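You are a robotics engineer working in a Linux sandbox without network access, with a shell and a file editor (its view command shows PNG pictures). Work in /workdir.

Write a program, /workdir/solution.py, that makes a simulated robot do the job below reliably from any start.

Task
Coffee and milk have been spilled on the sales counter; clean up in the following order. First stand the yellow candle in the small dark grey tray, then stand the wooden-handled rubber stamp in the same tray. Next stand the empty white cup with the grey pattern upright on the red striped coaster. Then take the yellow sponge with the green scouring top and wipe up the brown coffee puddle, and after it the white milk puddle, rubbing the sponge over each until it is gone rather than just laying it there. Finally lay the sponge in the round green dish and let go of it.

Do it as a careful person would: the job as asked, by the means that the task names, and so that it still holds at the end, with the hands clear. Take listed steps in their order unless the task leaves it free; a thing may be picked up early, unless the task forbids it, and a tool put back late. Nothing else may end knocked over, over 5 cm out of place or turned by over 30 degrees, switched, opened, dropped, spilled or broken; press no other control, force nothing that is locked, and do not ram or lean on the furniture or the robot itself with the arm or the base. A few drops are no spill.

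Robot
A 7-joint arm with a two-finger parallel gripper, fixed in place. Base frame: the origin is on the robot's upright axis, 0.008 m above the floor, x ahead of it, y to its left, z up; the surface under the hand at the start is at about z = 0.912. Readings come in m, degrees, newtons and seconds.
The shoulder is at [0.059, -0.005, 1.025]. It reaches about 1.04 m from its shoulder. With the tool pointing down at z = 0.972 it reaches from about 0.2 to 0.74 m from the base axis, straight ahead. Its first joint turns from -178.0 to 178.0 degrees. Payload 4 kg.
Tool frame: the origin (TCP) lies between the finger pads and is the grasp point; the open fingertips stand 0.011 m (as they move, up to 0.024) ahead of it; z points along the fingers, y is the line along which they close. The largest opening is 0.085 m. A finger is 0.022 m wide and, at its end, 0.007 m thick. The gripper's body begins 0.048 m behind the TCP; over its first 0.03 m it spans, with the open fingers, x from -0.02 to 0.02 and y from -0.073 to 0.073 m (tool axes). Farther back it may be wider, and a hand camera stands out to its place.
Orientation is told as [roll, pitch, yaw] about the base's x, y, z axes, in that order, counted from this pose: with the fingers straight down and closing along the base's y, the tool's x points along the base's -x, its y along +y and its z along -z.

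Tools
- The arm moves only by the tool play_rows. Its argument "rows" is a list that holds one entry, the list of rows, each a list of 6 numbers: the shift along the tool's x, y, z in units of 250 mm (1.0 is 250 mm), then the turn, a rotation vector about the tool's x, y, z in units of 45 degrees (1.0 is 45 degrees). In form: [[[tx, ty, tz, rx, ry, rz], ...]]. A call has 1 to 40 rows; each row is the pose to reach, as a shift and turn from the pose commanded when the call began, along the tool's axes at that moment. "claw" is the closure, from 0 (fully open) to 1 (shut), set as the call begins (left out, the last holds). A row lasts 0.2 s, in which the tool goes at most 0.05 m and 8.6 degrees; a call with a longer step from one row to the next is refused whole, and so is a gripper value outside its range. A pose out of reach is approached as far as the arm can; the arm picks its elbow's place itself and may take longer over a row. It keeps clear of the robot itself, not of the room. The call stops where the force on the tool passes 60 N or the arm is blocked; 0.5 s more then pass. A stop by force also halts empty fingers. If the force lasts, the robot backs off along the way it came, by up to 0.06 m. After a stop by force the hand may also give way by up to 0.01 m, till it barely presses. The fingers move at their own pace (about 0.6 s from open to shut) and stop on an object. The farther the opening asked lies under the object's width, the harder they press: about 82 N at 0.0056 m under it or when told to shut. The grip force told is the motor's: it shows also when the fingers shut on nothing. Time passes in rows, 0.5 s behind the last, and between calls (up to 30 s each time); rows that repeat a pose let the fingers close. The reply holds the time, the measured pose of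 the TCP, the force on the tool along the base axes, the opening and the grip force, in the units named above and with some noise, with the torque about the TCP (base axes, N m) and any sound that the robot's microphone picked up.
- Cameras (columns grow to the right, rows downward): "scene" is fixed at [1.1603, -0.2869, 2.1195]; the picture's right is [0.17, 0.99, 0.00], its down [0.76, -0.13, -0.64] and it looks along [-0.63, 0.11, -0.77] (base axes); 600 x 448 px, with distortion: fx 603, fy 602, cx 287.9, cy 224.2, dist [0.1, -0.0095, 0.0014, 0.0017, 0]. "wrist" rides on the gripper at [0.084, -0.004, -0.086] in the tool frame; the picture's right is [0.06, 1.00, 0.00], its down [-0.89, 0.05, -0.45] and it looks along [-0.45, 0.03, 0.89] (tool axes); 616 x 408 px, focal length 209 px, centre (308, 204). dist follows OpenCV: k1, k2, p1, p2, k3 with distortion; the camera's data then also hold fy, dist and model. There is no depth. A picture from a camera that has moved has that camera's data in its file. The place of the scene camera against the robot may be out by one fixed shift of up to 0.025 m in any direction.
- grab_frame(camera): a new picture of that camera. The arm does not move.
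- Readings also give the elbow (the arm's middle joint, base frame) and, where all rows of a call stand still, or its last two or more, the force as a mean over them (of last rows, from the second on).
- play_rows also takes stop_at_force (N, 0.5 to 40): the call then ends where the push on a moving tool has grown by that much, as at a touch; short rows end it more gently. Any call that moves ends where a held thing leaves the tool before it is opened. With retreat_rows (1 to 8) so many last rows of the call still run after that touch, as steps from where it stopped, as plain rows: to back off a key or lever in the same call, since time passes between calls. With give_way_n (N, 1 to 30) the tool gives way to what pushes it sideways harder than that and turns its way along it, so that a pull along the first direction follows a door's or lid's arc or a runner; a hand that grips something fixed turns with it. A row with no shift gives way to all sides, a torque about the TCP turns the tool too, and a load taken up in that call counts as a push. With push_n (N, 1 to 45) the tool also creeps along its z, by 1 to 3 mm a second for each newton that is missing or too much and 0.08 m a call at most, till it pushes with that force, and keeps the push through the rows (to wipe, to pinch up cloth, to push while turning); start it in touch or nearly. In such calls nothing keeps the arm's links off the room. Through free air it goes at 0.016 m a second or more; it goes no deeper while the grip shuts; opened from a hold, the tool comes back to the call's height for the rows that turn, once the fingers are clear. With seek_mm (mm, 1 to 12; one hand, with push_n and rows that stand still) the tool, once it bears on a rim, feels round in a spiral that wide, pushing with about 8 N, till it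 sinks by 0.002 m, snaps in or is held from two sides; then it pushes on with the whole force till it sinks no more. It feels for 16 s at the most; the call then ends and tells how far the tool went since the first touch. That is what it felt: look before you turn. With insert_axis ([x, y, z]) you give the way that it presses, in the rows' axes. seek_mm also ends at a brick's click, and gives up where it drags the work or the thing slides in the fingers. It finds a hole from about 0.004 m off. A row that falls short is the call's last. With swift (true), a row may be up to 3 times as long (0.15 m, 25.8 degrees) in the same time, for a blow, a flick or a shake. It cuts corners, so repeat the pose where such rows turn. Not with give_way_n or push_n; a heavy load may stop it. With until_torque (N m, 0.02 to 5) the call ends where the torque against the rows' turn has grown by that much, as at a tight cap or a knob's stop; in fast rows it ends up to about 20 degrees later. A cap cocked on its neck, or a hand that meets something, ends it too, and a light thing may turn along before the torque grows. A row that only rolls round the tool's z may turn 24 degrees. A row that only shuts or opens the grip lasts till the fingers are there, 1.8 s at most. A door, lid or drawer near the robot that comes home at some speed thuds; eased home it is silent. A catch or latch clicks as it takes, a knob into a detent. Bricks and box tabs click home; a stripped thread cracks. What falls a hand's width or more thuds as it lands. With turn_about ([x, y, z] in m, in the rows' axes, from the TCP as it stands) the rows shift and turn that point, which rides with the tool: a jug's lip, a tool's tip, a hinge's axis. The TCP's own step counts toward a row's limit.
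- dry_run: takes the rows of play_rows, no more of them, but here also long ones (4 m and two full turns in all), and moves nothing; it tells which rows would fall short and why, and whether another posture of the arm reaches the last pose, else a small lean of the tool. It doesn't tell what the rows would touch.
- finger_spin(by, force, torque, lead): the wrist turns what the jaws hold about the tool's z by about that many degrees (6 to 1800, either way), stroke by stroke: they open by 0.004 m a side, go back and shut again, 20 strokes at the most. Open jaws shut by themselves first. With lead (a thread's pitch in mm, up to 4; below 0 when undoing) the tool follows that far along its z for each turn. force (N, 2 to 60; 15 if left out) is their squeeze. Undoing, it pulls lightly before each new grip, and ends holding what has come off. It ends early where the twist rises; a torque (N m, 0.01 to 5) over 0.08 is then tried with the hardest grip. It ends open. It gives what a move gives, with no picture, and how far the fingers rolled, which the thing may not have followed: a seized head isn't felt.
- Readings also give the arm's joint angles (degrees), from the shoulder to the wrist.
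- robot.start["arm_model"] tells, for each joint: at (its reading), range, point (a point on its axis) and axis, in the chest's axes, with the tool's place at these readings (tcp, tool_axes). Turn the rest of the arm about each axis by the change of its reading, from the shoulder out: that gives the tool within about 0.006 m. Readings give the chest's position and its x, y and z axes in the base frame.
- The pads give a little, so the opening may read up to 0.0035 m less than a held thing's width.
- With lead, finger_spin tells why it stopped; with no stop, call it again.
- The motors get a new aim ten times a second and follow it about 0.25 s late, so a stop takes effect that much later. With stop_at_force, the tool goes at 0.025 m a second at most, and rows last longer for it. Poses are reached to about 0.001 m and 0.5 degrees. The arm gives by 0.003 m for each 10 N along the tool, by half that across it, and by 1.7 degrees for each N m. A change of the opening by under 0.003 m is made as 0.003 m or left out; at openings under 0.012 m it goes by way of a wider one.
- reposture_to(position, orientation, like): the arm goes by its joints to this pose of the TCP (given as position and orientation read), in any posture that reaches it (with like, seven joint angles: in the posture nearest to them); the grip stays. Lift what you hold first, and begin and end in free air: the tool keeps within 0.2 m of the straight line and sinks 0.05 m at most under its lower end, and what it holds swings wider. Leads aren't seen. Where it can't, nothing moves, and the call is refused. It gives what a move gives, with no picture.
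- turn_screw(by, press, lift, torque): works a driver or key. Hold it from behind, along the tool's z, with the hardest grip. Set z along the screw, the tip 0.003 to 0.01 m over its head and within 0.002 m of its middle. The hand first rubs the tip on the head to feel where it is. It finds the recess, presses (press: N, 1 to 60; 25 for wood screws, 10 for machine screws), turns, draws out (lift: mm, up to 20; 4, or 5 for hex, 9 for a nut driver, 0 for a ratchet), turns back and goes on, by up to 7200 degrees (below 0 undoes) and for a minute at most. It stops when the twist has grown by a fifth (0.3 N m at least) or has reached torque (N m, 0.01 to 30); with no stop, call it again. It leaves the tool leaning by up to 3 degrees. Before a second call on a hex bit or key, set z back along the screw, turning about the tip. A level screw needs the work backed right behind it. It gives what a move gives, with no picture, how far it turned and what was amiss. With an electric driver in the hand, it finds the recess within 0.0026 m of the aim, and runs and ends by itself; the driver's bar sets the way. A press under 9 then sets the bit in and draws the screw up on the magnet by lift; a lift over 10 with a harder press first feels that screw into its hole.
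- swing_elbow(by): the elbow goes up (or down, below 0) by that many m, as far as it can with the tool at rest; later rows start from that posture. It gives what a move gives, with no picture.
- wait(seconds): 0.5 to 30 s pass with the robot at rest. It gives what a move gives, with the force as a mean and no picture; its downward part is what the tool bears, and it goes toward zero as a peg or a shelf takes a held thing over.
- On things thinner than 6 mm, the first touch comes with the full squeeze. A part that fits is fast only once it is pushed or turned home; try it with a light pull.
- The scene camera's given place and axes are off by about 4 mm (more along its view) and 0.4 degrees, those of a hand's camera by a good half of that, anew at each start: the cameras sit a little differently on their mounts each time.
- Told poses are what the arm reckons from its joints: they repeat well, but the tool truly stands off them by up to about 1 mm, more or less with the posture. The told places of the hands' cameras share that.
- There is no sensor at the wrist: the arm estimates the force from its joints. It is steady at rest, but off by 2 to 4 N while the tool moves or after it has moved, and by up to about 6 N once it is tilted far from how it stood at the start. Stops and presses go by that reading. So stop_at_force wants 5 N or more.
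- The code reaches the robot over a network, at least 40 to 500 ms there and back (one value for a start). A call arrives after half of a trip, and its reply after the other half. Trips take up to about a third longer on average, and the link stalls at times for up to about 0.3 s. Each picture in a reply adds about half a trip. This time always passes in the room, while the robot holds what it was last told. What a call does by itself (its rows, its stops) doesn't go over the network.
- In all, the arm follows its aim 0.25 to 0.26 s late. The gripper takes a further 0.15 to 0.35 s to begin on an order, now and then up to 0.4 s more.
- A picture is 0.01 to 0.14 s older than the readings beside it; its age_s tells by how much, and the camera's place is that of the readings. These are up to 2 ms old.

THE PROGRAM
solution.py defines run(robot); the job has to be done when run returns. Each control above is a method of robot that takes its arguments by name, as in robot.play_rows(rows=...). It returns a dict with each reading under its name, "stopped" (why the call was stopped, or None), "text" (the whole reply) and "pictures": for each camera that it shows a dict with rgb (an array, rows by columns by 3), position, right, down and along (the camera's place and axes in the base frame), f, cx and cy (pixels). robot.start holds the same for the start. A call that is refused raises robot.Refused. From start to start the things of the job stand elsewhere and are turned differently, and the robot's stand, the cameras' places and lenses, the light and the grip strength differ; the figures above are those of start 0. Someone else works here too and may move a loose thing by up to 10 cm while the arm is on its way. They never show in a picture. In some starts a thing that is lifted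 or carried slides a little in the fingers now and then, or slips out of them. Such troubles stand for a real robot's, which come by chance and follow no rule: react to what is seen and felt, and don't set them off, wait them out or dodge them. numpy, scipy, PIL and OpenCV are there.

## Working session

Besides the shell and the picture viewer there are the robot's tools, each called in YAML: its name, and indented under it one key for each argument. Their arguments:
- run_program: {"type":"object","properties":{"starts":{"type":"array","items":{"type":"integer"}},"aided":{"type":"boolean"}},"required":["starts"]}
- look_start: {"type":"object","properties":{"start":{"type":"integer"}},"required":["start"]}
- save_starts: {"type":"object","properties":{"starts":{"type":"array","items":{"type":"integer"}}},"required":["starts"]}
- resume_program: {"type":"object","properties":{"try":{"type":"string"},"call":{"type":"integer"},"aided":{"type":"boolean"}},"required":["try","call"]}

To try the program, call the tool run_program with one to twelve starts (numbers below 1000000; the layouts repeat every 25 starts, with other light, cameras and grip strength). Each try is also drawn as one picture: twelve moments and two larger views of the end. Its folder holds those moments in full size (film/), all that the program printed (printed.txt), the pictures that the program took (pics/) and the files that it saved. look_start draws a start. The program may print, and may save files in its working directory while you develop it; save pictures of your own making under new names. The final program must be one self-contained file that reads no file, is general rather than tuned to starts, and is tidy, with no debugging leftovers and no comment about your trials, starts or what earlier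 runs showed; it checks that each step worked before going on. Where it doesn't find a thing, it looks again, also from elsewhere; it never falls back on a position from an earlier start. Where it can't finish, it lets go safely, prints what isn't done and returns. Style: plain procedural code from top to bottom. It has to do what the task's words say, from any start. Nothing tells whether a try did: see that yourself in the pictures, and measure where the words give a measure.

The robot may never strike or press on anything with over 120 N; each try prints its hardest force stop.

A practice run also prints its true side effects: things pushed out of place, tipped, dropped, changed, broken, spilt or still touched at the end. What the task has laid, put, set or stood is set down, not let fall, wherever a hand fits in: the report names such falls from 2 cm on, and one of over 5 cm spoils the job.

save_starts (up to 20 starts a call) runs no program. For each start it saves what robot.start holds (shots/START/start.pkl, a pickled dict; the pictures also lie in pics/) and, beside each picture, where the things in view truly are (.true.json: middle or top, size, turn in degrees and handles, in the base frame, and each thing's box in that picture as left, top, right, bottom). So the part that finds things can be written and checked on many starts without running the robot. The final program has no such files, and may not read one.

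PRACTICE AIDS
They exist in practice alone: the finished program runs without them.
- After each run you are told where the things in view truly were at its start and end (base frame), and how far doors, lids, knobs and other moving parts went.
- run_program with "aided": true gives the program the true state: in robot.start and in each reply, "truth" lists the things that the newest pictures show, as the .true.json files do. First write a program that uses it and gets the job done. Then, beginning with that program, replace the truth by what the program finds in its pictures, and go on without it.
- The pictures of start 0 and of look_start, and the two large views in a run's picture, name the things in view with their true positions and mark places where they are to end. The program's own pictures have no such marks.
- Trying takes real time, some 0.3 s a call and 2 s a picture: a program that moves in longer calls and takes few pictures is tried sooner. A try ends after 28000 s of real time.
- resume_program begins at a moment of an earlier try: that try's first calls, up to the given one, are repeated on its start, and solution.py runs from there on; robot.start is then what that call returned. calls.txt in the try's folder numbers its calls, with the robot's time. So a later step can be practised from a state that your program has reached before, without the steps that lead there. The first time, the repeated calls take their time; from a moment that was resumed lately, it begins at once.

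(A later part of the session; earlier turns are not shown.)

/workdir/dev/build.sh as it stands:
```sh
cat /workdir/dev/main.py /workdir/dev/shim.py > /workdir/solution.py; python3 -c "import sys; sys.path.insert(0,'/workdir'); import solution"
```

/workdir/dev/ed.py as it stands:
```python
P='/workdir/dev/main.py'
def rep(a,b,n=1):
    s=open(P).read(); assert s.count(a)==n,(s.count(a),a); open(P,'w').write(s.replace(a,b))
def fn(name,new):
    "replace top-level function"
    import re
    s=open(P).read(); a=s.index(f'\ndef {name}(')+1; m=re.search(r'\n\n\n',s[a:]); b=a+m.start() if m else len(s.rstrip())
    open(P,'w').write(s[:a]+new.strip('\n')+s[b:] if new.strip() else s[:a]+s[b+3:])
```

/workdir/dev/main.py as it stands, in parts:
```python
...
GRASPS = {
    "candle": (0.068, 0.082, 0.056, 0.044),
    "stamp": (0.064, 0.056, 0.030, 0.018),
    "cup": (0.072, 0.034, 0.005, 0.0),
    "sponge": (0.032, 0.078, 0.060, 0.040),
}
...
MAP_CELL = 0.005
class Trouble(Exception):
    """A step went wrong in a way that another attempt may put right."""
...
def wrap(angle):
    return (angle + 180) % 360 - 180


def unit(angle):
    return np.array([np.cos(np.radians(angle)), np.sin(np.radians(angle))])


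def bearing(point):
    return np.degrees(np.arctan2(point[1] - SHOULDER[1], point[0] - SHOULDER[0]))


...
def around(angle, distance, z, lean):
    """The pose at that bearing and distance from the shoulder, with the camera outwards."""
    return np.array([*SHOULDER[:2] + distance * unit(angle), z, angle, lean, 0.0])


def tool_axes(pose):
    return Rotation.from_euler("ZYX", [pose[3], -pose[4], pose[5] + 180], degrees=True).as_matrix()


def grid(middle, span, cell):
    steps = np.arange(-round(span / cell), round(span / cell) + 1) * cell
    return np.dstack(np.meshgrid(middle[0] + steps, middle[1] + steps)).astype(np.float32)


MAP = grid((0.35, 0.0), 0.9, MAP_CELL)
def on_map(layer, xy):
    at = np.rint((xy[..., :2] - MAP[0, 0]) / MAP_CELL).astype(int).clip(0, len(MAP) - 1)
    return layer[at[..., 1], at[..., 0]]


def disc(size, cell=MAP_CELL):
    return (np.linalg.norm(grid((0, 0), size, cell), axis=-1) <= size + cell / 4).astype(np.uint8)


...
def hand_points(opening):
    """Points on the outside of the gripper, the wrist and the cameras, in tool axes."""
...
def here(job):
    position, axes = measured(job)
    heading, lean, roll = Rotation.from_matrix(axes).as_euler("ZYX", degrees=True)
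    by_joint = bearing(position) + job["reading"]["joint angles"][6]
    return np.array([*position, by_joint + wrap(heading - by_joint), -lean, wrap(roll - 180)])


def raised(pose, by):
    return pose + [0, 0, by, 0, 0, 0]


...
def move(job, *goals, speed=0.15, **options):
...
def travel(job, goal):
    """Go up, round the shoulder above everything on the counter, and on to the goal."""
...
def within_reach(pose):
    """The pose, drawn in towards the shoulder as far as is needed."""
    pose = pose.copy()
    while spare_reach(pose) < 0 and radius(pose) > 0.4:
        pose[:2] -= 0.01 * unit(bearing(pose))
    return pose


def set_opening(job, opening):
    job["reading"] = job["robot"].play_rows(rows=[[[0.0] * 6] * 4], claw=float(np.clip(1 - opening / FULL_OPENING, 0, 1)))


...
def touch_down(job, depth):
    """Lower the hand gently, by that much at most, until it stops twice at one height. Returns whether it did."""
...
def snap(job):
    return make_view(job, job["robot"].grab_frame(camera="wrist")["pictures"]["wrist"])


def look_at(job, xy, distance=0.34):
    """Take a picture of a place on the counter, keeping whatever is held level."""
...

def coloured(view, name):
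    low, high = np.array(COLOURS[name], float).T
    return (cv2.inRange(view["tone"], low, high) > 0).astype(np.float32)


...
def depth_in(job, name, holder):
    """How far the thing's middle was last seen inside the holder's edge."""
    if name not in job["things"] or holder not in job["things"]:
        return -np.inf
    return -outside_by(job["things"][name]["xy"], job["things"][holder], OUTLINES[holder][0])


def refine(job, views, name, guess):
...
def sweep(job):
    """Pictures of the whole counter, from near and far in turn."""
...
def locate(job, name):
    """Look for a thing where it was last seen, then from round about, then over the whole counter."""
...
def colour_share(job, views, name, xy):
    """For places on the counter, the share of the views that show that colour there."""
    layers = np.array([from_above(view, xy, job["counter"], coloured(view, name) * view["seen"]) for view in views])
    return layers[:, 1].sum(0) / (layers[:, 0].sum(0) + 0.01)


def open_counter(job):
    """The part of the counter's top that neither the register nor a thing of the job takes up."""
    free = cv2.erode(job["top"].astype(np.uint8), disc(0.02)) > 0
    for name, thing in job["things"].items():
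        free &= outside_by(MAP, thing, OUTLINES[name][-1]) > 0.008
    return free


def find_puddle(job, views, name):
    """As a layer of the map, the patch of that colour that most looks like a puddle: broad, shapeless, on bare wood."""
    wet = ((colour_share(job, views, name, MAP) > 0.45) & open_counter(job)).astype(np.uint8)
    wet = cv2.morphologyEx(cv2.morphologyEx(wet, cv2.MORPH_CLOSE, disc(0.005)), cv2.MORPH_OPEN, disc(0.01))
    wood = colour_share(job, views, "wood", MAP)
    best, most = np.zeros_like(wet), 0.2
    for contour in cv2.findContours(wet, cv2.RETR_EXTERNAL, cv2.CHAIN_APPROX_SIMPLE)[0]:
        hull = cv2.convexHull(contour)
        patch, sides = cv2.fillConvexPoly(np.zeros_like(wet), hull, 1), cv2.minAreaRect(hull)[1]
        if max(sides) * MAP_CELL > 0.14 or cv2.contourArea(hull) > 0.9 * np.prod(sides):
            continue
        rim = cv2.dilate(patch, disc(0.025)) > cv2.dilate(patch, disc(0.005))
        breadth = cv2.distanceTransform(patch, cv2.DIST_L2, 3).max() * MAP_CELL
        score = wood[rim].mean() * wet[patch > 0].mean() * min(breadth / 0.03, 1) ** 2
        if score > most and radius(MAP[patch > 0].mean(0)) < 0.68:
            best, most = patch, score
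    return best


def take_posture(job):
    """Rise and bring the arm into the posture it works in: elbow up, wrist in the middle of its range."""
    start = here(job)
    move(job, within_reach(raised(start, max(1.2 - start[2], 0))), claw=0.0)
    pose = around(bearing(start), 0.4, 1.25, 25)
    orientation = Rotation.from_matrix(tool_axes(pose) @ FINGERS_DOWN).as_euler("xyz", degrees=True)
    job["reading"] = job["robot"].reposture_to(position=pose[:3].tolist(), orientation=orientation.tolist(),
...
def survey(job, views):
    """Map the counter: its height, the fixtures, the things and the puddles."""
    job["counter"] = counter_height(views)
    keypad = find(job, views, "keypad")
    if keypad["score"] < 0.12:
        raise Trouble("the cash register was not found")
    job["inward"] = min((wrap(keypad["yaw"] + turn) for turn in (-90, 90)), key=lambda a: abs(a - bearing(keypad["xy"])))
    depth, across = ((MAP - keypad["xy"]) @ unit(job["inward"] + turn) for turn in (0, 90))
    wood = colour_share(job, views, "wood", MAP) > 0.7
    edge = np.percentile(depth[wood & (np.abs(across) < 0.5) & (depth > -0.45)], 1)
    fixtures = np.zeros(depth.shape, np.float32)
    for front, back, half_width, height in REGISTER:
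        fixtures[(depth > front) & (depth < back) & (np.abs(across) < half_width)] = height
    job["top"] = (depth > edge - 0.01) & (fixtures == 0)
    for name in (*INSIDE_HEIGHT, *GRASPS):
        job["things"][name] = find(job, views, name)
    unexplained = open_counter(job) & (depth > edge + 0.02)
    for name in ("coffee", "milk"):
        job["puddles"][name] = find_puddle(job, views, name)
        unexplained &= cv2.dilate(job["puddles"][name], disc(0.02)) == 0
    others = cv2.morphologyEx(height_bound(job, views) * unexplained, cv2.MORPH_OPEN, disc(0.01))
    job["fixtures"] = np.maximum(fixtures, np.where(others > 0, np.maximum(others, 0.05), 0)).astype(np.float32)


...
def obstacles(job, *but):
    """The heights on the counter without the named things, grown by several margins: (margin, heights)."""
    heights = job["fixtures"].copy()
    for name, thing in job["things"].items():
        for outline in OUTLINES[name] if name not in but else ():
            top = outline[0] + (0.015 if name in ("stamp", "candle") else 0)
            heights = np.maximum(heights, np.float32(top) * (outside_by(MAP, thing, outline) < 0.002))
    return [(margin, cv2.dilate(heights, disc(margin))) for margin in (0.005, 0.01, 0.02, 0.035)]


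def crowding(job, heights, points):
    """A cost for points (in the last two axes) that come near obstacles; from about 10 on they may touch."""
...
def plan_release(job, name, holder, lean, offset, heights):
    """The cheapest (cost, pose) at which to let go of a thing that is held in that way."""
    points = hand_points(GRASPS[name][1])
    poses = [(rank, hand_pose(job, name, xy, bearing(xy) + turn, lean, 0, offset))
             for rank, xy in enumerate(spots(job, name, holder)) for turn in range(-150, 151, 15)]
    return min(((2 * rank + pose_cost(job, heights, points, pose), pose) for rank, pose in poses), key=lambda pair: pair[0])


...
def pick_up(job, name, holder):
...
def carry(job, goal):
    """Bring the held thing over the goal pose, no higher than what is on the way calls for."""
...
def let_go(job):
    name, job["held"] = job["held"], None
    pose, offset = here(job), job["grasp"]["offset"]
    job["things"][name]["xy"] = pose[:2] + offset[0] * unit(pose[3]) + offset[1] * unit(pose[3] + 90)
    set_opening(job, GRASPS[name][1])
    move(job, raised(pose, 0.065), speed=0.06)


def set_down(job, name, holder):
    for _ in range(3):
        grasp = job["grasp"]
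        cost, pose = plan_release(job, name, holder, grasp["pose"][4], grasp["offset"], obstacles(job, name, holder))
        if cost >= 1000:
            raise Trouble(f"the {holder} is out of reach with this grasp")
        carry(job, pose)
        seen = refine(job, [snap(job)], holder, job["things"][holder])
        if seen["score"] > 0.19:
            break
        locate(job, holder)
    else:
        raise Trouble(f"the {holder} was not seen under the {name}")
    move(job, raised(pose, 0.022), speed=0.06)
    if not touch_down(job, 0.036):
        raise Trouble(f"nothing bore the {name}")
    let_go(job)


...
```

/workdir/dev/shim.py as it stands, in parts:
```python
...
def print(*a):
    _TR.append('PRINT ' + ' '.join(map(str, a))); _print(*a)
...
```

```bash
cd /workdir/dev; grep -h -i "w0.00" ../runs/00[789]_start13/trace.txt ../runs/00[789]_start13/printed.txt | cut -c1-150 | head -5; python3 - <<'E'
from ed import *
fn('find_puddle','''
def find_puddle(job, views, name):
    """As a layer of the map, the patch of that colour most like a puddle: broad, on bare wood, near the register."""
    wet = ((colour_share(job, views, name, MAP) > 0.45) & open_counter(job)).astype(np.uint8)
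    wet = cv2.morphologyEx(cv2.morphologyEx(wet, cv2.MORPH_CLOSE, disc(0.005)), cv2.MORPH_OPEN, disc(0.01))
    wood = colour_share(job, views, "wood", MAP)
    best, most = np.zeros_like(wet), 0.45
    for contour in cv2.findContours(wet, cv2.RETR_EXTERNAL, cv2.CHAIN_APPROX_SIMPLE)[0]:
        patch = cv2.fillConvexPoly(np.zeros_like(wet), cv2.convexHull(contour), 1)
        points, rim = MAP[patch > 0], cv2.dilate(patch, disc(0.025)) > cv2.dilate(patch, disc(0.005))
        breadth = min(cv2.distanceTransform(patch, cv2.DIST_L2, 3).max() * MAP_CELL / 0.028, 1)
        nearness = np.interp(np.linalg.norm(points.mean(0) - job["register"]), (0.35, 0.7), (1, 0.3))
        score = wood[rim].mean() * wet[patch > 0].mean() * breadth ** 2 * nearness
        if score > most and np.ptp(points, axis=0).max() < 0.15:
            best, most = patch, score
    return best


def residue(job, views, name):
    """The points in and near a puddle's place that still show its colour."""
    xy = grid(MAP[job["puddles"][name] > 0].mean(0), 0.09, 0.002)
    near = on_map(cv2.dilate(job["puddles"][name], disc(0.012)) * open_counter(job), xy)
    wet = (colour_share(job, views, name, xy) > 0.6) * near
    return xy[cv2.morphologyEx(wet, cv2.MORPH_OPEN, np.ones((2, 2))) > 0]
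''')
rep('''    job["inward"] = min((wrap(keypad["yaw"] + turn) for turn in (-90, 90)), key=lambda a: abs(a - bearing(keypad["xy"])))
    depth, across = ((MAP - keypad["xy"]) @ unit(job["inward"] + turn) for turn in (0, 90))
''','''    job["register"] = keypad["xy"]
    inward = min((wrap(keypad["yaw"] + turn) for turn in (-90, 90)), key=lambda a: abs(a - bearing(keypad["xy"])))
    depth, across = ((MAP - keypad["xy"]) @ unit(inward + turn) for turn in (0, 90))
''')
rep('''    heights = job["fixtures"].copy()
''','''    heights = job["fixtures"].copy()
    for name, puddle in job["puddles"].items():
        heights = np.maximum(heights, puddle * np.float32(0 if name in but else 0.003))
''')
s=open(P).read(); s=s[:s.index('def set_down(')]+'''def lower_and_let_go(job, pose):
    move(job, raised(pose, 0.022), speed=0.06)
    if not touch_down(job, 0.036):
        raise Trouble(f"nothing bore the {job['held']}")
    let_go(job)


def set_down(job, name, holder):
    for _ in range(3):
        grasp = job["grasp"]
        cost, pose = plan_release(job, name, holder, grasp["pose"][4], grasp["offset"], obstacles(job, name, holder))
        if cost >= 1000:
            raise Trouble(f"the {holder} is out of reach with this grasp")
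        carry(job, pose)
        if refine(job, [snap(job)], holder, job["things"][holder])["score"] > 0.17:
            return lower_and_let_go(job, pose)
        before = job["things"][holder]["xy"]
        if np.linalg.norm(locate(job, holder)["xy"] - before) < 0.008:
            carry(job, pose)
            return lower_and_let_go(job, pose)
    raise Trouble(f"the {holder} was not seen under the {name}")


def is_in(job, name, holder):
    """Look whether the thing stands well inside the holder."""
    locate(job, name)
    locate(job, holder)
    return depth_in(job, name, holder) > 0.03


def put(job, name, holder):
    """Bring a thing into its holder, unless it is there already."""
    if job["held"] != name:
        if depth_in(job, name, holder) > 0 and is_in(job, name, holder):
            return
        locate(job, holder)
        pick_up(job, name, holder)
    set_down(job, name, holder)
    if not is_in(job, name, holder):
        raise Trouble(f"the {name} does not stand well inside the {holder}")


# Wiping

def plan_strokes(job, name, points):
    """Pairs of poses between which to rub, so that the sponge passes over the points and the hand meets nothing."""
    heights, middle = obstacles(job, "sponge", name), points.mean(0)
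    sponge = list(itertools.product(np.linspace(-0.048, 0.048, 5), (-0.032, 0, 0.032), (0.032,)))
    body = np.vstack([hand_points(GRASPS["sponge"][3]), sponge])
    places = np.insert(grid(middle, 0.08, MAP_CELL).reshape(-1, 2), 2, job["counter"] + 0.026, axis=1)
    aims = np.vstack([points + 0.008 * unit(angle) for angle in range(0, 360, 90)])
    lean, choices = job["grasp"]["pose"][4], []
    for heading in bearing(middle) + np.arange(-150, 151, 15):
        costs = crowding(job, heights, places[:, None] + body @ tool_axes([0, 0, 0, heading, lean, 0]).T)
        free, axes = places[costs < 8], np.array([unit(heading), unit(heading + 90)]).T
        if len(free):
            gaps = np.linalg.norm((aims[:, None] - free[:, :2]) @ axes / (0.042, 0.024), axis=-1)
            cost = gaps.min(1).max() + gaps.min(1).mean() + abs(heading - here(job)[3]) / 2000
            choices.append((cost, heading, axes, free[gaps.argmin(1)]))
    if not choices:
        raise Trouble(f"there is no room to wipe up the {name}")
    _, heading, axes, stops = min(choices, key=lambda choice: choice[0])
    along, across = (stops[:, :2] @ axes).T
    strokes = []
    for line in np.linspace(along.min() + 0.006, along.max() - 0.006, 2 + int(np.ptp(along) / 0.025)):
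        ends = [(np.maximum(np.abs(along - line), 0.006) * 10 + side * across).argmin() for side in (-1, 1)]
        strokes.append([np.array([*stops[end], heading, lean, 0]) for end in ends])
    return strokes


def rub(job, strokes):
    """Press the sponge on the counter and rub to and fro along each stroke, from the first to the last and back."""
    first = raised(strokes[0][0], 0.006)
    carry(job, first)
    move(job, raised(first, 0.016), speed=0.06)
    if not touch_down(job, 0.034):
        raise Trouble("the sponge did not meet the counter")
    for ends in strokes + strokes[::-1]:
        move(job, *[raised(end, here(job)[2] - end[2]) for end in ends + ends[:1]], speed=0.06, push_n=8)
    move(job, raised(here(job), 0.04), speed=0.06)


def locate_puddle(job, name):
    """Outline a puddle from close by; if it isn't known or isn't there, search the whole counter for it."""
    for again in (False, True):
        if again:
            job["puddles"][name] = find_puddle(job, sweep(job), name)
        if job["puddles"][name].any():
            found = find_puddle(job, look_round(job, MAP[job["puddles"][name] > 0].mean(0), 0.32), name)
            if found.any() or again:
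                job["puddles"][name] |= found
                return
    raise Trouble(f"the {name} puddle was not found")


def wipe(job, name):
    """Rub a puddle away with the sponge, looking after each round for what is left."""
    if not job["puddles"][name].any():
        locate_puddle(job, name)
    if job["held"] != "sponge":
        locate(job, "dish")
        pick_up(job, "sponge", "dish")
    points = MAP[job["puddles"][name] > 0]
    middle = points.mean(0)
    for _ in range(4):
        rub(job, plan_strokes(job, name, points))
        points = residue(job, look_round(job, middle, 0.28), name)
        if len(points) < 5:
            break
    if len(points) > 40:
        raise Trouble(f"some {name} is left")
    del job["puddles"][name]


# The job

def free_hand(job):
    """Set down what is held where it was taken from, or else just open the fingers, and rise."""
    if job["held"]:
        carry(job, job["grasp"]["pose"])
        lower_and_let_go(job, job["grasp"]["pose"])
    else:
        set_opening(job, max(job["reading"]["grip_width"], 0.034))
        pose = here(job)
        move(job, within_reach(raised(pose, max(job["counter"] + 0.15 - pose[2], 0))), speed=0.08)


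def persist(job, step, *what):
    """Attempt a step several times. Returns whether it worked."""
    for _ in range(6):
        try:
            step(job, *what)
            return True
        except (Trouble, job["robot"].Refused) as trouble:
            print(f"Trouble: {trouble}.")
        try:
            free_hand(job)
        except (Trouble, job["robot"].Refused) as trouble:
            print(f"Trouble while freeing the hand: {trouble}.")
    return False


def prepare(job):
    take_posture(job)
    survey(job, sweep(job))


def withdraw(job):
    travel(job, around(bearing(here(job)), 0.35, job["counter"] + 0.26, 10))


def run(robot):
    job = {"robot": robot, "reading": robot.start, "held": None, "things": {}, "puddles": {}, "counter": 0.93,
           "wood": (26, 0.66, 0.8), "top": np.ones(MAP.shape[:2], bool)}
    steps = [("look the counter over", prepare),
             ("stand the candle in the tray", put, "candle", "tray"),
             ("stand the stamp in the tray", put, "stamp", "tray"),
             ("stand the cup on the coaster", put, "cup", "coaster"),
             ("wipe up the coffee", wipe, "coffee"),
             ("wipe up the milk", wipe, "milk"),
             ("lay the sponge in the dish", put, "sponge", "dish")]
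    while steps and persist(job, *steps[0][1:]):
        print(f"Done: {steps.pop(0)[0]}.")
    persist(job, withdraw)
    for step in steps:
        print(f"Not done: {step[0]}.")
'''
open(P,'w').write(s)
rep('''def coloured(view, name):''','''def look_round(job, xy, distance):
    """Pictures of a place from three sides, so that glare and the hand's shadow lie differently in each."""
    return [look_at(job, xy + side * unit(bearing(xy) + 90), distance) for side in (-0.07, 0, 0.07)]


def coloured(view, name):''')
E
sh build.sh
```

```text
73 play {claw=1.000} t162.3 [0.587,0.211,0.988] [0,20,178] F[-1.4,0.2,0.0] w0.0094 g19.8  
74 play {} t166.9 [0.476,0.502,1.039] [0,20,-118] F[-1.4,0.7,-3.7] w0.0086 g20.0  
76 play {} t168.7 [0.474,0.5,1.015] [0,20,-118] F[-0.2,1.7,-1.5] w0.0086 g19.9  
77 play {stop_at_force=6} t172.5 [0.475,0.501,0.996] [0,20,-118] F[-2.7,0.6,0.5] w0.0086 g19.6 stopped in row 16: the force on the tool changed by as 
78 play {stop_at_force=6} t174.2 [0.474,0.5,0.995] [1,20,-118] F[-1.2,1.2,-1.1] w0.0086 g19.7 stopped in row 5: the force on the tool changed by as mu
```

run_program:
  starts: [0,1,17]

```text
start 0: the program ran to its end; ended at 586 s after 298 calls; force stops 0; side effects: counter sponge was laid on the spill, not wiped over it; picture: runs/011_start0/film.png
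truly, at the start (base frame, m): beeswax candle middle [-0.011, -0.56, 0.957], turned 170.0 degrees; jewellery tray middle [0.076, -0.614, 0.919], turned -115.0 degrees; rubber stamp middle [0.176, -0.433, 0.951], turned -62.0 degrees; white dye cup middle [0.557, -0.108, 0.95], turned 135.0 degrees; felted coaster middle [0.597, 0.233, 0.915], turned 134.0 degrees; sponge middle [0.433, -0.098, 0.928]; glazed dish middle [0.525, 0.062, 0.927], turned 123.0 degrees; cash register zero key middle [0.474, -0.264, 1.035], slid to -0.0 (shut 0.0, open 0.006); cash register two key middle [0.503, -0.288, 1.035], slid to -0.0 (shut 0.0, open 0.006); cash register one key middle [0.529, -0.257, 1.035], slid to -0.0 (shut 0.0, open 0.006); cash register three key middle [0.478, -0.319, 1.035], slid to -0.0 (shut 0.0, open 0.006); cash register open key middle [0.415, -0.357, 1.035], slid to -0.0 (shut 0.0, open 0.006); cash register five key middle [0.533, -0.312, 1.035], slid to -0.0 (shut 0.0, open 0.006); cash register four key middle [0.558, -0.282, 1.035], slid to -0.0 (shut 0.0, open 0.006); cash register six key middle [0.507, -0.343, 1.035], slid to -0.0 (shut 0.0, open 0.006); cash register void key middle [0.453, -0.389, 1.035], slid to -0.0 (shut 0.0, open 0.006)
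truly, at the end (base frame, m): beeswax candle middle [0.059, -0.653, 0.962], turned -158.0 degrees; jewellery tray middle [0.076, -0.614, 0.919], turned -115.0 degrees; rubber stamp middle [0.09, -0.582, 0.956], turned -134.0 degrees; white dye cup middle [0.598, 0.238, 0.956], turned -151.0 degrees; felted coaster middle [0.597, 0.233, 0.915], turned 134.0 degrees; sponge middle [0.44, -0.105, 0.944]; glazed dish middle [0.525, 0.062, 0.927], turned 123.0 degrees; cash register cash key middle [0.373, -0.407, 1.035], slid to -0.0 (shut 0.0, open 0.006); cash register open key middle [0.415, -0.357, 1.035], slid to -0.0 (shut 0.0, open 0.006); cash register card key middle [0.412, -0.439, 1.035], slid to -0.0 (shut 0.0, open 0.006); cash register void key middle [0.453, -0.389, 1.035], slid to -0.0 (shut 0.0, open 0.006); cash register zero key middle [0.474, -0.264, 1.035], slid to -0.0 (shut 0.0, open 0.006); cash register three key middle [0.478, -0.319, 1.035], slid to -0.0 (shut 0.0, open 0.006); cash register two key middle [0.503, -0.288, 1.035], slid to -0.0 (shut 0.0, open 0.006); cash register six key middle [0.507, -0.343, 1.035], slid to -0.0 (shut 0.0, open 0.006); cash register add key middle [0.491, -0.421, 1.035], slid to -0.0 (shut 0.0, open 0.006)
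truly, parts that move: cash register zero key slides from 0 (shut) to 6 (open) mm: -0 at the start, -0 to -0 on the way, -0 at the end; cash register two key slides from 0 (shut) to 6 (open) mm: -0 at the start, -0 to -0 on the way, -0 at the end; cash register one key slides from 0 (shut) to 6 (open) mm: -0 at the start, -0 to -0 on the way, -0 at the end; cash register three key slides from 0 (shut) to 6 (open) mm: -0 at the start, -0 to -0 on the way, -0 at the end; cash register open key slides from 0 (shut) to 6 (open) mm: -0 at the start, -0 to -0 on the way, -0 at the end; cash register five key slides from 0 (shut) to 6 (open) mm: -0 at the start, -0 to -0 on the way, -0 at the end; cash register four key slides from 0 (shut) to 6 (open) mm: -0 at the start, -0 to -0 on the way, -0 at the end; cash register six key slides from 0 (shut) to 6 (open) mm: -0 at the start, -0 to -0 on the way, -0 at the end
Done: look the counter over.
Done: stand the candle in the tray.
Done: stand the stamp in the tray.
Done: stand the cup on the coaster.
Trouble: the fingers missed the sponge.
Trouble: the sponge was not found.
Trouble: the sponge was not found.
Trouble: the sponge was not found.
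Trouble: the sponge was not found.
Trouble: the sponge was not found.
Not done: wipe up the coffee.
Not done: wipe up the milk.
Not done: lay the sponge in the dish.

start 1: the program ran to its end; ended at 318 s after 165 calls; force stops 0; side effects: counter sponge was laid on the spill, not wiped over it; picture: runs/011_start1/film.png
truly, at the start (base frame, m): beeswax candle middle [0.572, -0.231, 0.97], turned -50.0 degrees; jewellery tray middle [0.424, -0.416, 0.933], turned 44.0 degrees; rubber stamp middle [0.76, -0.268, 0.964], turned -159.0 degrees; white dye cup middle [0.613, 0.23, 0.963], turned -157.0 degrees; felted coaster middle [0.479, 0.522, 0.928], turned -166.0 degrees; sponge middle [0.495, 0.141, 0.941]; glazed dish middle [0.428, 0.337, 0.94], turned -156.0 degrees; cash register cash key middle [0.638, -0.1, 1.049], slid to -0.0 (shut 0.0, open 0.006); cash register open key middle [0.639, -0.035, 1.049], slid to -0.0 (shut 0.0, open 0.006); cash register card key middle [0.688, -0.1, 1.049], slid to -0.0 (shut 0.0, open 0.006); cash register void key middle [0.689, -0.035, 1.049], slid to -0.0 (shut 0.0, open 0.006); cash register three key middle [0.663, 0.035, 1.049], slid to -0.0 (shut 0.0, open 0.006); cash register zero key middle [0.626, 0.075, 1.049], slid to -0.0 (shut 0.0, open 0.006); cash register add key middle [0.739, -0.036, 1.049], slid to -0.0 (shut 0.0, open 0.006); cash drawer middle [0.681, 0.005, 0.961], slid to 0.0 (shut 0.0, open 0.2); cash register six key middle [0.701, 0.034, 1.049], slid to -0.0 (shut 0.0, open 0.006)
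truly, at the end (base frame, m): beeswax candle middle [0.387, -0.451, 0.975], turned -85.0 degrees; jewellery tray middle [0.424, -0.416, 0.933], turned 44.0 degrees; rubber stamp middle [0.453, -0.384, 0.969], turned 140.0 degrees; white dye cup middle [0.479, 0.533, 0.969], turned -83.0 degrees; felted coaster middle [0.479, 0.522, 0.928], turned -166.0 degrees; sponge middle [0.479, 0.122, 0.958]; glazed dish middle [0.428, 0.337, 0.94], turned -156.0 degrees; cash register open key middle [0.639, -0.035, 1.049], slid to -0.0 (shut 0.0, open 0.006); cash register zero key middle [0.626, 0.075, 1.049], slid to -0.0 (shut 0.0, open 0.006); cash register cash key middle [0.638, -0.1, 1.049], slid to -0.0 (shut 0.0, open 0.006); cash register three key middle [0.664, 0.035, 1.049], slid to -0.0 (shut 0.0, open 0.006); cash register two key middle [0.664, 0.075, 1.049], slid to -0.0 (shut 0.0, open 0.006); cash register void key middle [0.689, -0.036, 1.049], slid to -0.0 (shut 0.0, open 0.006); cash register one key middle [0.664, 0.115, 1.049], slid to -0.0 (shut 0.0, open 0.006); cash register card key middle [0.688, -0.101, 1.049], slid to -0.0 (shut 0.0, open 0.006); cash register six key middle [0.702, 0.034, 1.049], slid to -0.0 (shut 0.0, open 0.006)
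truly, parts that move: cash register cash key slides from 0 (shut) to 6 (open) mm: -0 at the start, -0 to -0 on the way, -0 at the end; cash register open key slides from 0 (shut) to 6 (open) mm: -0 at the start, -0 to -0 on the way, -0 at the end; cash register card key slides from 0 (shut) to 6 (open) mm: -0 at the start, -0 to -0 on the way, -0 at the end; cash register void key slides from 0 (shut) to 6 (open) mm: -0 at the start, -0 to -0 on the way, -0 at the end; cash register three key slides from 0 (shut) to 6 (open) mm: -0 at the start, -0 to -0 on the way, -0 at the end; cash register zero key slides from 0 (shut) to 6 (open) mm: -0 at the start, -0 to -0 on the way, -0 at the end; cash register add key slides from 0 (shut) to 6 (open) mm: -0 at the start, -0 to -0 on the way, -0 at the end; cash drawer slides from 0 (shut) to 200 (open) mm: 0 at the start, 0 to 0 on the way, 0 at the end
Done: look the counter over.
Trouble: the candle is no longer where it was.
Done: stand the candle in the tray.
Done: stand the stamp in the tray.
Done: stand the cup on the coaster.
Trouble: the fingers missed the sponge.
Trouble: the arm stopped: it fell short of its aim.
Trouble: the arm stopped: it fell short of its aim.
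Trouble: the arm stopped: it fell short of its aim.
Trouble: the arm stopped: it fell short of its aim.
Trouble: the arm stopped: it fell short of its aim.
Trouble: the arm stopped: it fell short of its aim.
Not done: wipe up the coffee.
Not done: wipe up the milk.
Not done: lay the sponge in the dish.

start 17: the program ran to its end; ended at 1579 s after 670 calls; force stops 0; side effects: none; picture: runs/011_start17/film.png
truly, at the start (base frame, m): beeswax candle middle [0.619, -0.235, 0.972], turned 111.0 degrees; jewellery tray middle [0.719, -0.213, 0.934], turned -70.0 degrees; rubber stamp middle [0.637, -0.064, 0.966], turned -35.0 degrees; white dye cup middle [0.342, 0.364, 0.964], turned -121.0 degrees; felted coaster middle [0.046, 0.449, 0.93], turned -127.0 degrees; sponge middle [0.25, 0.197, 0.943]; glazed dish middle [0.174, 0.351, 0.942], turned -139.0 degrees; cash register zero key middle [0.461, 0.238, 1.05], slid to -0.0 (shut 0.0, open 0.006); cash register open key middle [0.543, 0.163, 1.05], slid to -0.0 (shut 0.0, open 0.006); cash register three key middle [0.516, 0.232, 1.05], slid to -0.0 (shut 0.0, open 0.006); cash register two key middle [0.491, 0.263, 1.05], slid to -0.0 (shut 0.0, open 0.006); cash register one key middle [0.465, 0.293, 1.05], slid to -0.0 (shut 0.0, open 0.006); cash register cash key middle [0.584, 0.113, 1.05], slid to -0.0 (shut 0.0, open 0.006); cash register void key middle [0.581, 0.195, 1.05], slid to -0.0 (shut 0.0, open 0.006); cash register six key middle [0.545, 0.256, 1.05], slid to -0.0 (shut 0.0, open 0.006); cash register five key middle [0.52, 0.287, 1.05], slid to -0.0 (shut 0.0, open 0.006)
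truly, at the end (base frame, m): beeswax candle middle [0.73, -0.253, 0.976], turned 114.0 degrees; jewellery tray middle [0.719, -0.213, 0.934], turned -70.0 degrees; rubber stamp middle [0.703, -0.18, 0.97], turned -24.0 degrees; white dye cup middle [0.044, 0.451, 0.97], turned -75.0 degrees; felted coaster middle [0.046, 0.449, 0.93], turned -127.0 degrees; sponge middle [0.257, 0.196, 0.943]; glazed dish middle [0.174, 0.351, 0.942], turned -139.0 degrees; cash register zero key middle [0.461, 0.238, 1.05], slid to -0.0 (shut 0.0, open 0.006); cash register one key middle [0.465, 0.293, 1.05], slid to -0.0 (shut 0.0, open 0.006); cash register two key middle [0.491, 0.263, 1.05], slid to -0.0 (shut 0.0, open 0.006); cash register four key middle [0.494, 0.318, 1.05], slid to -0.0 (shut 0.0, open 0.006); cash register three key middle [0.516, 0.232, 1.05], slid to -0.0 (shut 0.0, open 0.006); cash register five key middle [0.52, 0.287, 1.05], slid to -0.0 (shut 0.0, open 0.006); cash register seven key middle [0.523, 0.342, 1.05], slid to -0.0 (shut 0.0, open 0.006); cash register six key middle [0.545, 0.256, 1.05], slid to -0.0 (shut 0.0, open 0.006); cash register open key middle [0.543, 0.163, 1.05], slid to -0.0 (shut 0.0, open 0.006)
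truly, parts that move: cash register zero key slides from 0 (shut) to 6 (open) mm: -0 at the start, -0 to -0 on the way, -0 at the end; cash register open key slides from 0 (shut) to 6 (open) mm: -0 at the start, -0 to -0 on the way, -0 at the end; cash register three key slides from 0 (shut) to 6 (open) mm: -0 at the start, -0 to -0 on the way, -0 at the end; cash register two key slides from 0 (shut) to 6 (open) mm: -0 at the start, -0 to -0 on the way, -0 at the end; cash register one key slides from 0 (shut) to 6 (open) mm: -0 at the start, -0 to -0 on the way, -0 at the end; cash register cash key slides from 0 (shut) to 6 (open) mm: -0 at the start, -0 to -0 on the way, -0 at the end; cash register void key slides from 0 (shut) to 6 (open) mm: -0 at the start, -0 to -0 on the way, -0 at the end; cash register six key slides from 0 (shut) to 6 (open) mm: -0 at the start, -0 to -0 on the way, -0 at the end
Done: look the counter over.
Done: stand the candle in the tray.
Done: stand the stamp in the tray.
Done: stand the cup on the coaster.
Trouble: some coffee is left.
Trouble: some coffee is left.
Trouble: some coffee is left.
Trouble: some coffee is left.
Trouble: some coffee is left.
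Trouble: some coffee is left.
Not done: wipe up the coffee.
Not done: wipe up the milk.
Not done: lay the sponge in the dish.
```

```bash
cd /workdir; for s in 0 1; do echo == $s; grep -m1 -A22 "plan_grasp sponge" runs/011_start$s/trace.txt | cut -c1-150; done; echo == 17;  grep -m1 -A62 "plan_grasp sponge" runs/011_start17/trace.txt | cut -c1-140; grep residue runs/011_start17/trace.txt | cut -c1-60 | tr '\n' ' '
```

```text
== 0
   plan_grasp sponge dish -> {cost=3.544 pose=[0.434, -0.098, 0.942, 40.0, 0.0, -25.0] offset=[0.0, 0.0]}
96 play {} t238.4 [0.435,-0.099,1.012] [25,0,-140] F[-0.8,0.8,0.2] w0.0341 g0.1  
97 grab {camera=wrist}
   refine sponge -> {xy=[0.434, -0.098] yaw=41.500 scale=1.000 score=0.419}
98 play {claw=0.082} t241.6 [0.435,-0.099,1.012] [25,0,-140] F[-0.7,0.8,0.1] w0.0784 g0.0  
99 play {stop_at_force=9} t245.2 [0.433,-0.098,0.943] [25,0,-140] F[-1.1,0.4,2.9] w0.0784 g0.0  
100 play {stop_at_force=6} t246.9 [0.434,-0.097,0.942] [24,0,-140] F[-0.9,1.0,3.0] w0.0784 g1.0 stopped in row 4: the force on the tool changed by as 
101 play {stop_at_force=6} t248.3 [0.433,-0.097,0.942] [25,0,-140] F[-0.9,1.4,3.8] w0.0788 g0.8 stopped in row 3: the force on the tool changed by as 
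102 play {} t249.5 [0.433,-0.098,0.961] [25,0,-140] F[1.0,0.1,-0.6] w0.0784 g0.0  
103 play {claw=0.529} t251.8 [0.434,-0.098,0.961] [25,0,-140] F[0.8,-0.2,0.7] w0.04 g0.7 stopped in row 4: the held thing left the tool; the commanded
104 play {claw=0.082} t253.8 [0.434,-0.098,0.961] [25,0,-140] F[0.4,-0.1,-0.4] w0.078 g0.1  
105 play {} t255.2 [0.433,-0.097,1.021] [25,0,-140] F[0.2,0.4,0.2] w0.078 g0.2  
PRINT Trouble: the fingers missed the sponge.
106 play {claw=0.082} t256.8 [0.433,-0.097,1.021] [25,0,-140] F[0.1,0.4,0.3] w0.078 g0.2  
107 play {} t258.3 [0.433,-0.098,1.06] [25,0,-140] F[-0.3,0.7,0.4] w0.078 g0.0  
108 play {} t261.2 [0.423,0.048,1.136] [0,22,-172] F[-1.3,-0.5,-0.2] w0.078 g0.0  
109 grab {camera=wrist}
   find dish -> {xy=[0.526, 0.062] yaw=0.000 scale=1.000 score=0.579}
110 play {} t263.4 [0.355,-0.078,1.146] [0,17,165] F[-0.6,0.4,0.9] w0.078 g0.1  
111 grab {camera=wrist}
   find sponge -> {xy=[0.456, -0.112] yaw=30.000 scale=1.000 score=0.028}
112 play {} t266.3 [0.367,-0.022,1.165] [0,17,176] F[-0.6,-0.3,-0.3] w0.078 g0.0  
113 grab {camera=wrist}
== 1
   plan_grasp sponge dish -> {cost=4.392 pose=[0.498, 0.14, 0.955, 15.5, 0.0, -25.0] offset=[0.0, 0.0]}
99 play {} t212.6 [0.498,0.14,1.025] [25,0,-165] F[-1.4,-1.9,-0.4] w0.0343 g0.0  
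100 grab {camera=wrist}
   refine sponge -> {xy=[0.496, 0.14] yaw=15.500 scale=1.000 score=0.370}
101 play {claw=0.082} t215.0 [0.498,0.14,1.026] [25,0,-164] F[-1.0,-1.9,-0.3] w0.0785 g0.0  
102 play {stop_at_force=9} t218.6 [0.496,0.14,0.955] [25,0,-165] F[-2.8,1.0,3.5] w0.0788 g1.3  
103 play {stop_at_force=6} t221.3 [0.497,0.141,0.946] [24,0,-164] F[-2.1,-0.2,3.1] w0.0796 g0.9 stopped in row 11: the force on the tool changed by as
104 play {stop_at_force=6} t223.7 [0.498,0.139,0.94] [25,0,-164] F[-1.6,-3.1,5.3] w0.0801 g1.2 stopped in row 9: the force on the tool changed by as m
105 play {stop_at_force=6} t225.5 [0.497,0.139,0.938] [25,0,-164] F[-1.7,-2.1,5.1] w0.0803 g1.7 stopped in row 6: the force on the tool changed by as 
106 play {stop_at_force=6} t227.1 [0.497,0.139,0.938] [25,0,-165] F[-0.9,-2.0,5.4] w0.0803 g1.8 stopped in row 5: the force on the tool changed by as 
107 play {} t228.1 [0.497,0.14,0.954] [25,0,-165] F[-1.4,-1.8,1.2] w0.0788 g0.0  
108 play {claw=0.529} t234.2 [0.497,0.139,0.956] [25,0,-165] F[-0.3,-2.6,3.6] w0.0395 g0.3  
109 play {claw=0.082} t236.6 [0.497,0.139,0.956] [25,0,-165] F[-1.0,-1.7,1.4] w0.078 g0.0  
110 play {} t237.6 [0.497,0.14,1.014] [25,0,-165] F[0.2,-1.2,-0.2] w0.078 g0.1  
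PRINT Trouble: the fingers missed the sponge.
111 play {claw=0.082} t238.9 [0.497,0.14,1.014] [25,0,-165] F[0.0,-1.2,-0.3] w0.078 g0.0  
112 play {} t240.3 [0.496,0.14,1.073] [25,0,-165] F[-1.3,-2.8,-0.4] w0.078 g0.0  
113 play {} t242.7 [0.347,0.265,1.147] [0,24,-137] F[1.6,-0.5,1.1] w0.078 g0.1  
114 grab {camera=wrist}
   find dish -> {xy=[0.428, 0.338] yaw=0.000 scale=1.000 score=0.544}
115 play {} t245.2 [0.4,0.11,1.15] [0,22,-162] F[0.6,-1.4,-0.8] w0.078 g0.1  
116 grab {camera=wrist}
   find sponge -> {xy=[0.486, 0.136] yaw=28.500 scale=1.000 score=0.017}
== 17
   plan_grasp sponge dish -> {cost=0.075 pose=[0.25, 0.196, 0.959, 87.0, 0.0, 0.0] offset=[0.0, 0.0]}
95 play {} t230.4 [0.249,0.196,1.029] [0,0,-93] F[-0.2,0.3,-1.3] w0.0336 g0.1  
96 grab {camera=wrist}
   refine sponge -> {xy=[0.252, 0.198] yaw=90.000 scale=1.000 score=0.406}
97 play {claw=0.082} t233.3 [0.25,0.196,1.029] [0,0,-93] F[0.3,0.0,-1.2] w0.078 g0.0  
98 play {stop_at_force=9} t237.0 [0.252,0.197,0.958] [0,0,-93] F[0.0,2.0,1.3] w0.078 g0.1  
99 play {stop_at_force=6} t240.8 [0.251,0.198,0.94] [0,0,-93] F[0.8,0.5,1.1] w0.078 g0.3 stopped in row 15: the force on the tool changed by
100 play {stop_at_force=6} t242.2 [0.251,0.198,0.94] [0,0,-93] F[0.7,0.4,0.6] w0.078 g0.1 stopped in row 4: the force on the tool changed by
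101 play {} t243.2 [0.251,0.197,0.959] [0,0,-93] F[-1.0,0.3,-1.5] w0.078 g0.0  
102 play {claw=0.529} t245.1 [0.251,0.198,0.962] [0,0,-93] F[-1.2,0.1,3.3] w0.0412 g8.3  
   plan_strokes coffee -> list5
103 play {} t252.2 [0.434,0.038,1.072] [0,0,110] F[-1.0,-0.2,-0.5] w0.0409 g6.3  
104 play {} t255.4 [0.513,-0.028,1.019] [0,0,43] F[-0.2,-0.1,0.6] w0.0409 g6.3  
105 play {} t257.0 [0.513,-0.029,0.975] [0,0,43] F[-0.4,0.1,1.2] w0.0409 g6.5  
106 play {stop_at_force=6} t260.1 [0.514,-0.029,0.963] [0,0,43] F[-1.5,0.2,4.1] w0.0412 g7.7 stopped in row 12: the force on the tool change
107 play {stop_at_force=6} t262.1 [0.514,-0.029,0.961] [0,0,43] F[0.1,0.6,4.7] w0.0412 g8.3 stopped in row 6: the force on the tool changed 
108 play {stop_at_force=6} t264.0 [0.514,-0.029,0.96] [0,0,43] F[0.3,-0.5,5.9] w0.0412 g8.9 stopped in row 6: the force on the tool changed 
109 play {push_n=8} t268.1 [0.51,-0.026,0.956] [1,0,44] F[-7.0,5.1,9.2] w0.0412 g9.8  
110 play {push_n=8} t272.4 [0.498,-0.045,0.956] [0,0,43] F[-4.6,6.1,9.3] w0.0412 g10.2  
111 play {push_n=8} t276.6 [0.489,-0.054,0.956] [0,0,43] F[-4.7,5.7,9.5] w0.0412 g10.0  
112 play {push_n=8} t280.1 [0.478,-0.064,0.957] [0,0,43] F[-4.9,4.9,8.8] w0.0412 g9.9  
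113 play {push_n=8} t282.4 [0.458,-0.064,0.956] [0,0,43] F[-5.9,5.3,8.7] w0.0412 g9.0  
114 play {push_n=8} t284.5 [0.458,-0.063,0.956] [0,0,43] F[-5.9,5.1,8.1] w0.0412 g9.9  
115 play {push_n=8} t287.9 [0.478,-0.064,0.956] [0,0,43] F[-5.5,6.3,9.6] w0.0412 g9.7  
116 play {push_n=8} t292.2 [0.488,-0.054,0.956] [0,0,43] F[-5.1,4.7,8.5] w0.0412 g9.3  
117 play {push_n=8} t296.5 [0.498,-0.043,0.957] [0,0,43] F[-4.4,5.2,8.1] w0.0412 g9.4  
118 play {push_n=8} t300.8 [0.513,-0.028,0.957] [0,0,43] F[-4.3,4.7,8.0] w0.0412 g9.0  
119 play {} t302.3 [0.514,-0.031,0.994] [0,0,43] F[-0.4,0.0,-1.6] w0.0409 g7.1  
120 play {} t304.3 [0.485,-0.068,1.117] [0,0,43] F[-0.2,-0.6,1.4] w0.0409 g5.7  
121 grab {camera=wrist}
122 play {} t306.8 [0.488,0.002,1.117] [0,0,43] F[-1.7,0.7,-0.1] w0.0409 g6.0  
123 grab {camera=wrist}
124 play {} t308.5 [0.491,0.073,1.117] [-1,0,43] F[-0.4,-0.8,0.7] w0.0409 g5.7  
125 grab {camera=wrist}
   residue coffee -> arr(398, 2)
   plan_strokes coffee -> (([0.497, -0.013, 0.953, -147.637, 0.0, 0.0],[0.457, 0.037, 0.953, -147.637, 0.0, 0.0]),([0.487, -0.013, 0.953, -1
126 play {} t312.6 [0.497,-0.012,1.018] [0,0,32] F[-0.7,0.0,0.9] w0.0409 g6.1  
127 play {} t314.8 [0.498,-0.013,0.976] [0,0,32] F[-1.0,0.5,0.7] w0.0409 g5.3  
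128 play {stop_at_force=6} t317.9 [0.498,-0.013,0.964] [0,0,32] F[-0.3,0.7,2.8] w0.0409 g7.3 stopped in row 12: the force on the tool change
129 play {stop_at_force=6} t319.9 [0.498,-0.013,0.961] [0,0,32] F[-0.4,-0.5,3.6] w0.0412 g8.4 stopped in row 6: the force on the tool change
130 play {stop_at_force=6} t321.7 [0.498,-0.013,0.96] [0,0,32] F[-1.1,0.1,4.6] w0.0412 g8.2 stopped in row 5: the force on the tool changed 
131 play {push_n=8} t324.9 [0.495,-0.01,0.957] [0,0,32] F[-4.1,5.2,7.5] w0.0412 g8.8  
132 play {push_n=8} t328.2 [0.488,-0.012,0.956] [0,0,32] F[-5.0,7.2,8.7] w0.0412 g9.2  
133 play {push_n=8} t331.1 [0.478,-0.008,0.956] [0,0,32] F[-5.0,5.2,8.4] w0.0412 g9.5  
134 play {push_n=8} t334.0 [0.477,-0.008,0.956] [0,0,32] F[-5.0,6.6,8.7] w0.0412 g9.6  
135 play {push_n=8} t337.2 [0.488,-0.012,0.956] [0,0,32] F[-3.9,6.5,8.3] w0.0412 g9.2  
136 play {push_n=8} t340.5 [0.497,-0.013,0.956] [0,0,32] F[-4.7,5.7,9.2] w0.0412 g9.9  
137 play {} t342.7 [0.498,-0.016,0.992] [0,0,32] F[-1.5,0.2,-0.7] w0.0409 g5.8  
138 play {} t344.8 [0.487,-0.071,1.117] [0,0,32] F[-0.5,0.2,-0.4] w0.0409 g6.3  
139 grab {camera=wrist}
140 play {} t346.7 [0.492,-0.0,1.117] [0,0,32] F[-0.1,-0.7,1.3] w0.0409 g5.5  
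141 grab {camera=wrist}
142 play {} t348.4 [0.493,0.069,1.118] [-1,0,32] F[-1.0,0.9,-0.4] w0.0409 g6.2  
143 grab {camera=wrist}
   residue coffee -> arr(298, 2)
   plan_strokes coffee -> (([0.493, -0.012, 0.953, -147.582, 0.0, 0.0],[0.458, 0.038, 0.953, -147.582, 0.0, 0.0]),([0.483, -0.012, 0.953, -1
144 play {} t352.4 [0.492,-0.013,1.018] [0,0,32] F[-1.5,0.5,0.3] w0.0409 g5.9  
145 play {} t353.9 [0.493,-0.012,0.975] [0,0,33] F[-0.7,0.0,1.0] w0.0409 g6.0  
146 play {stop_at_force=6} t356.9 [0.494,-0.012,0.963] [0,0,33] F[-1.2,0.6,4.0] w0.0409 g7.7 stopped in row 12: the force on the tool change
147 play {stop_at_force=6} t358.9 [0.494,-0.012,0.961] [0,0,33] F[-1.1,0.9,5.2] w0.0412 g8.0 stopped in row 7: the force on the tool changed
148 play {stop_at_force=6} t360.8 [0.494,-0.012,0.96] [0,-1,33] F[-1.3,0.9,5.1] w0.0412 g8.6 stopped in row 6: the force on the tool changed
149 play {push_n=8} t364.1 [0.491,-0.008,0.956] [1,0,32] F[-4.1,7.1,8.5] w0.0412 g9.5  
150 play {push_n=8} t366.9 [0.483,-0.012,0.956] [0,0,32] F[-4.7,6.3,8.4] w0.0412 g9.4  
   residue coffee -> arr(398, 2)    residue coffee -> arr(298, 2)    residue coffee -> arr(331, 2)    residue coffee -> arr(372, 2)    residue coffee -> arr(397, 2)    residue coffee -> arr(360, 2)    residue coffee -> arr(334, 2)    residue coffee -> arr(324, 2)    residue coffee -> arr(359, 2)    residue coffee -> arr(312, 2)    residue coffee -> arr(430, 2)    residue coffee -> arr(348, 2)    residue coffee -> arr(425, 2)    residue coffee -> arr(376, 2)    residue coffee -> arr(373, 2)    residue coffee -> arr(345, 2)    residue coffee -> arr(413, 2)    residue coffee -> arr(326, 2)    residue coffee -> arr(329, 2)    residue coffee -> arr(327, 2)    residue coffee -> arr(410, 2)    residue coffee -> arr(339, 2)    residue coffee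 -> arr(379, 2)    residue coffee -> arr(336, 2) 
```

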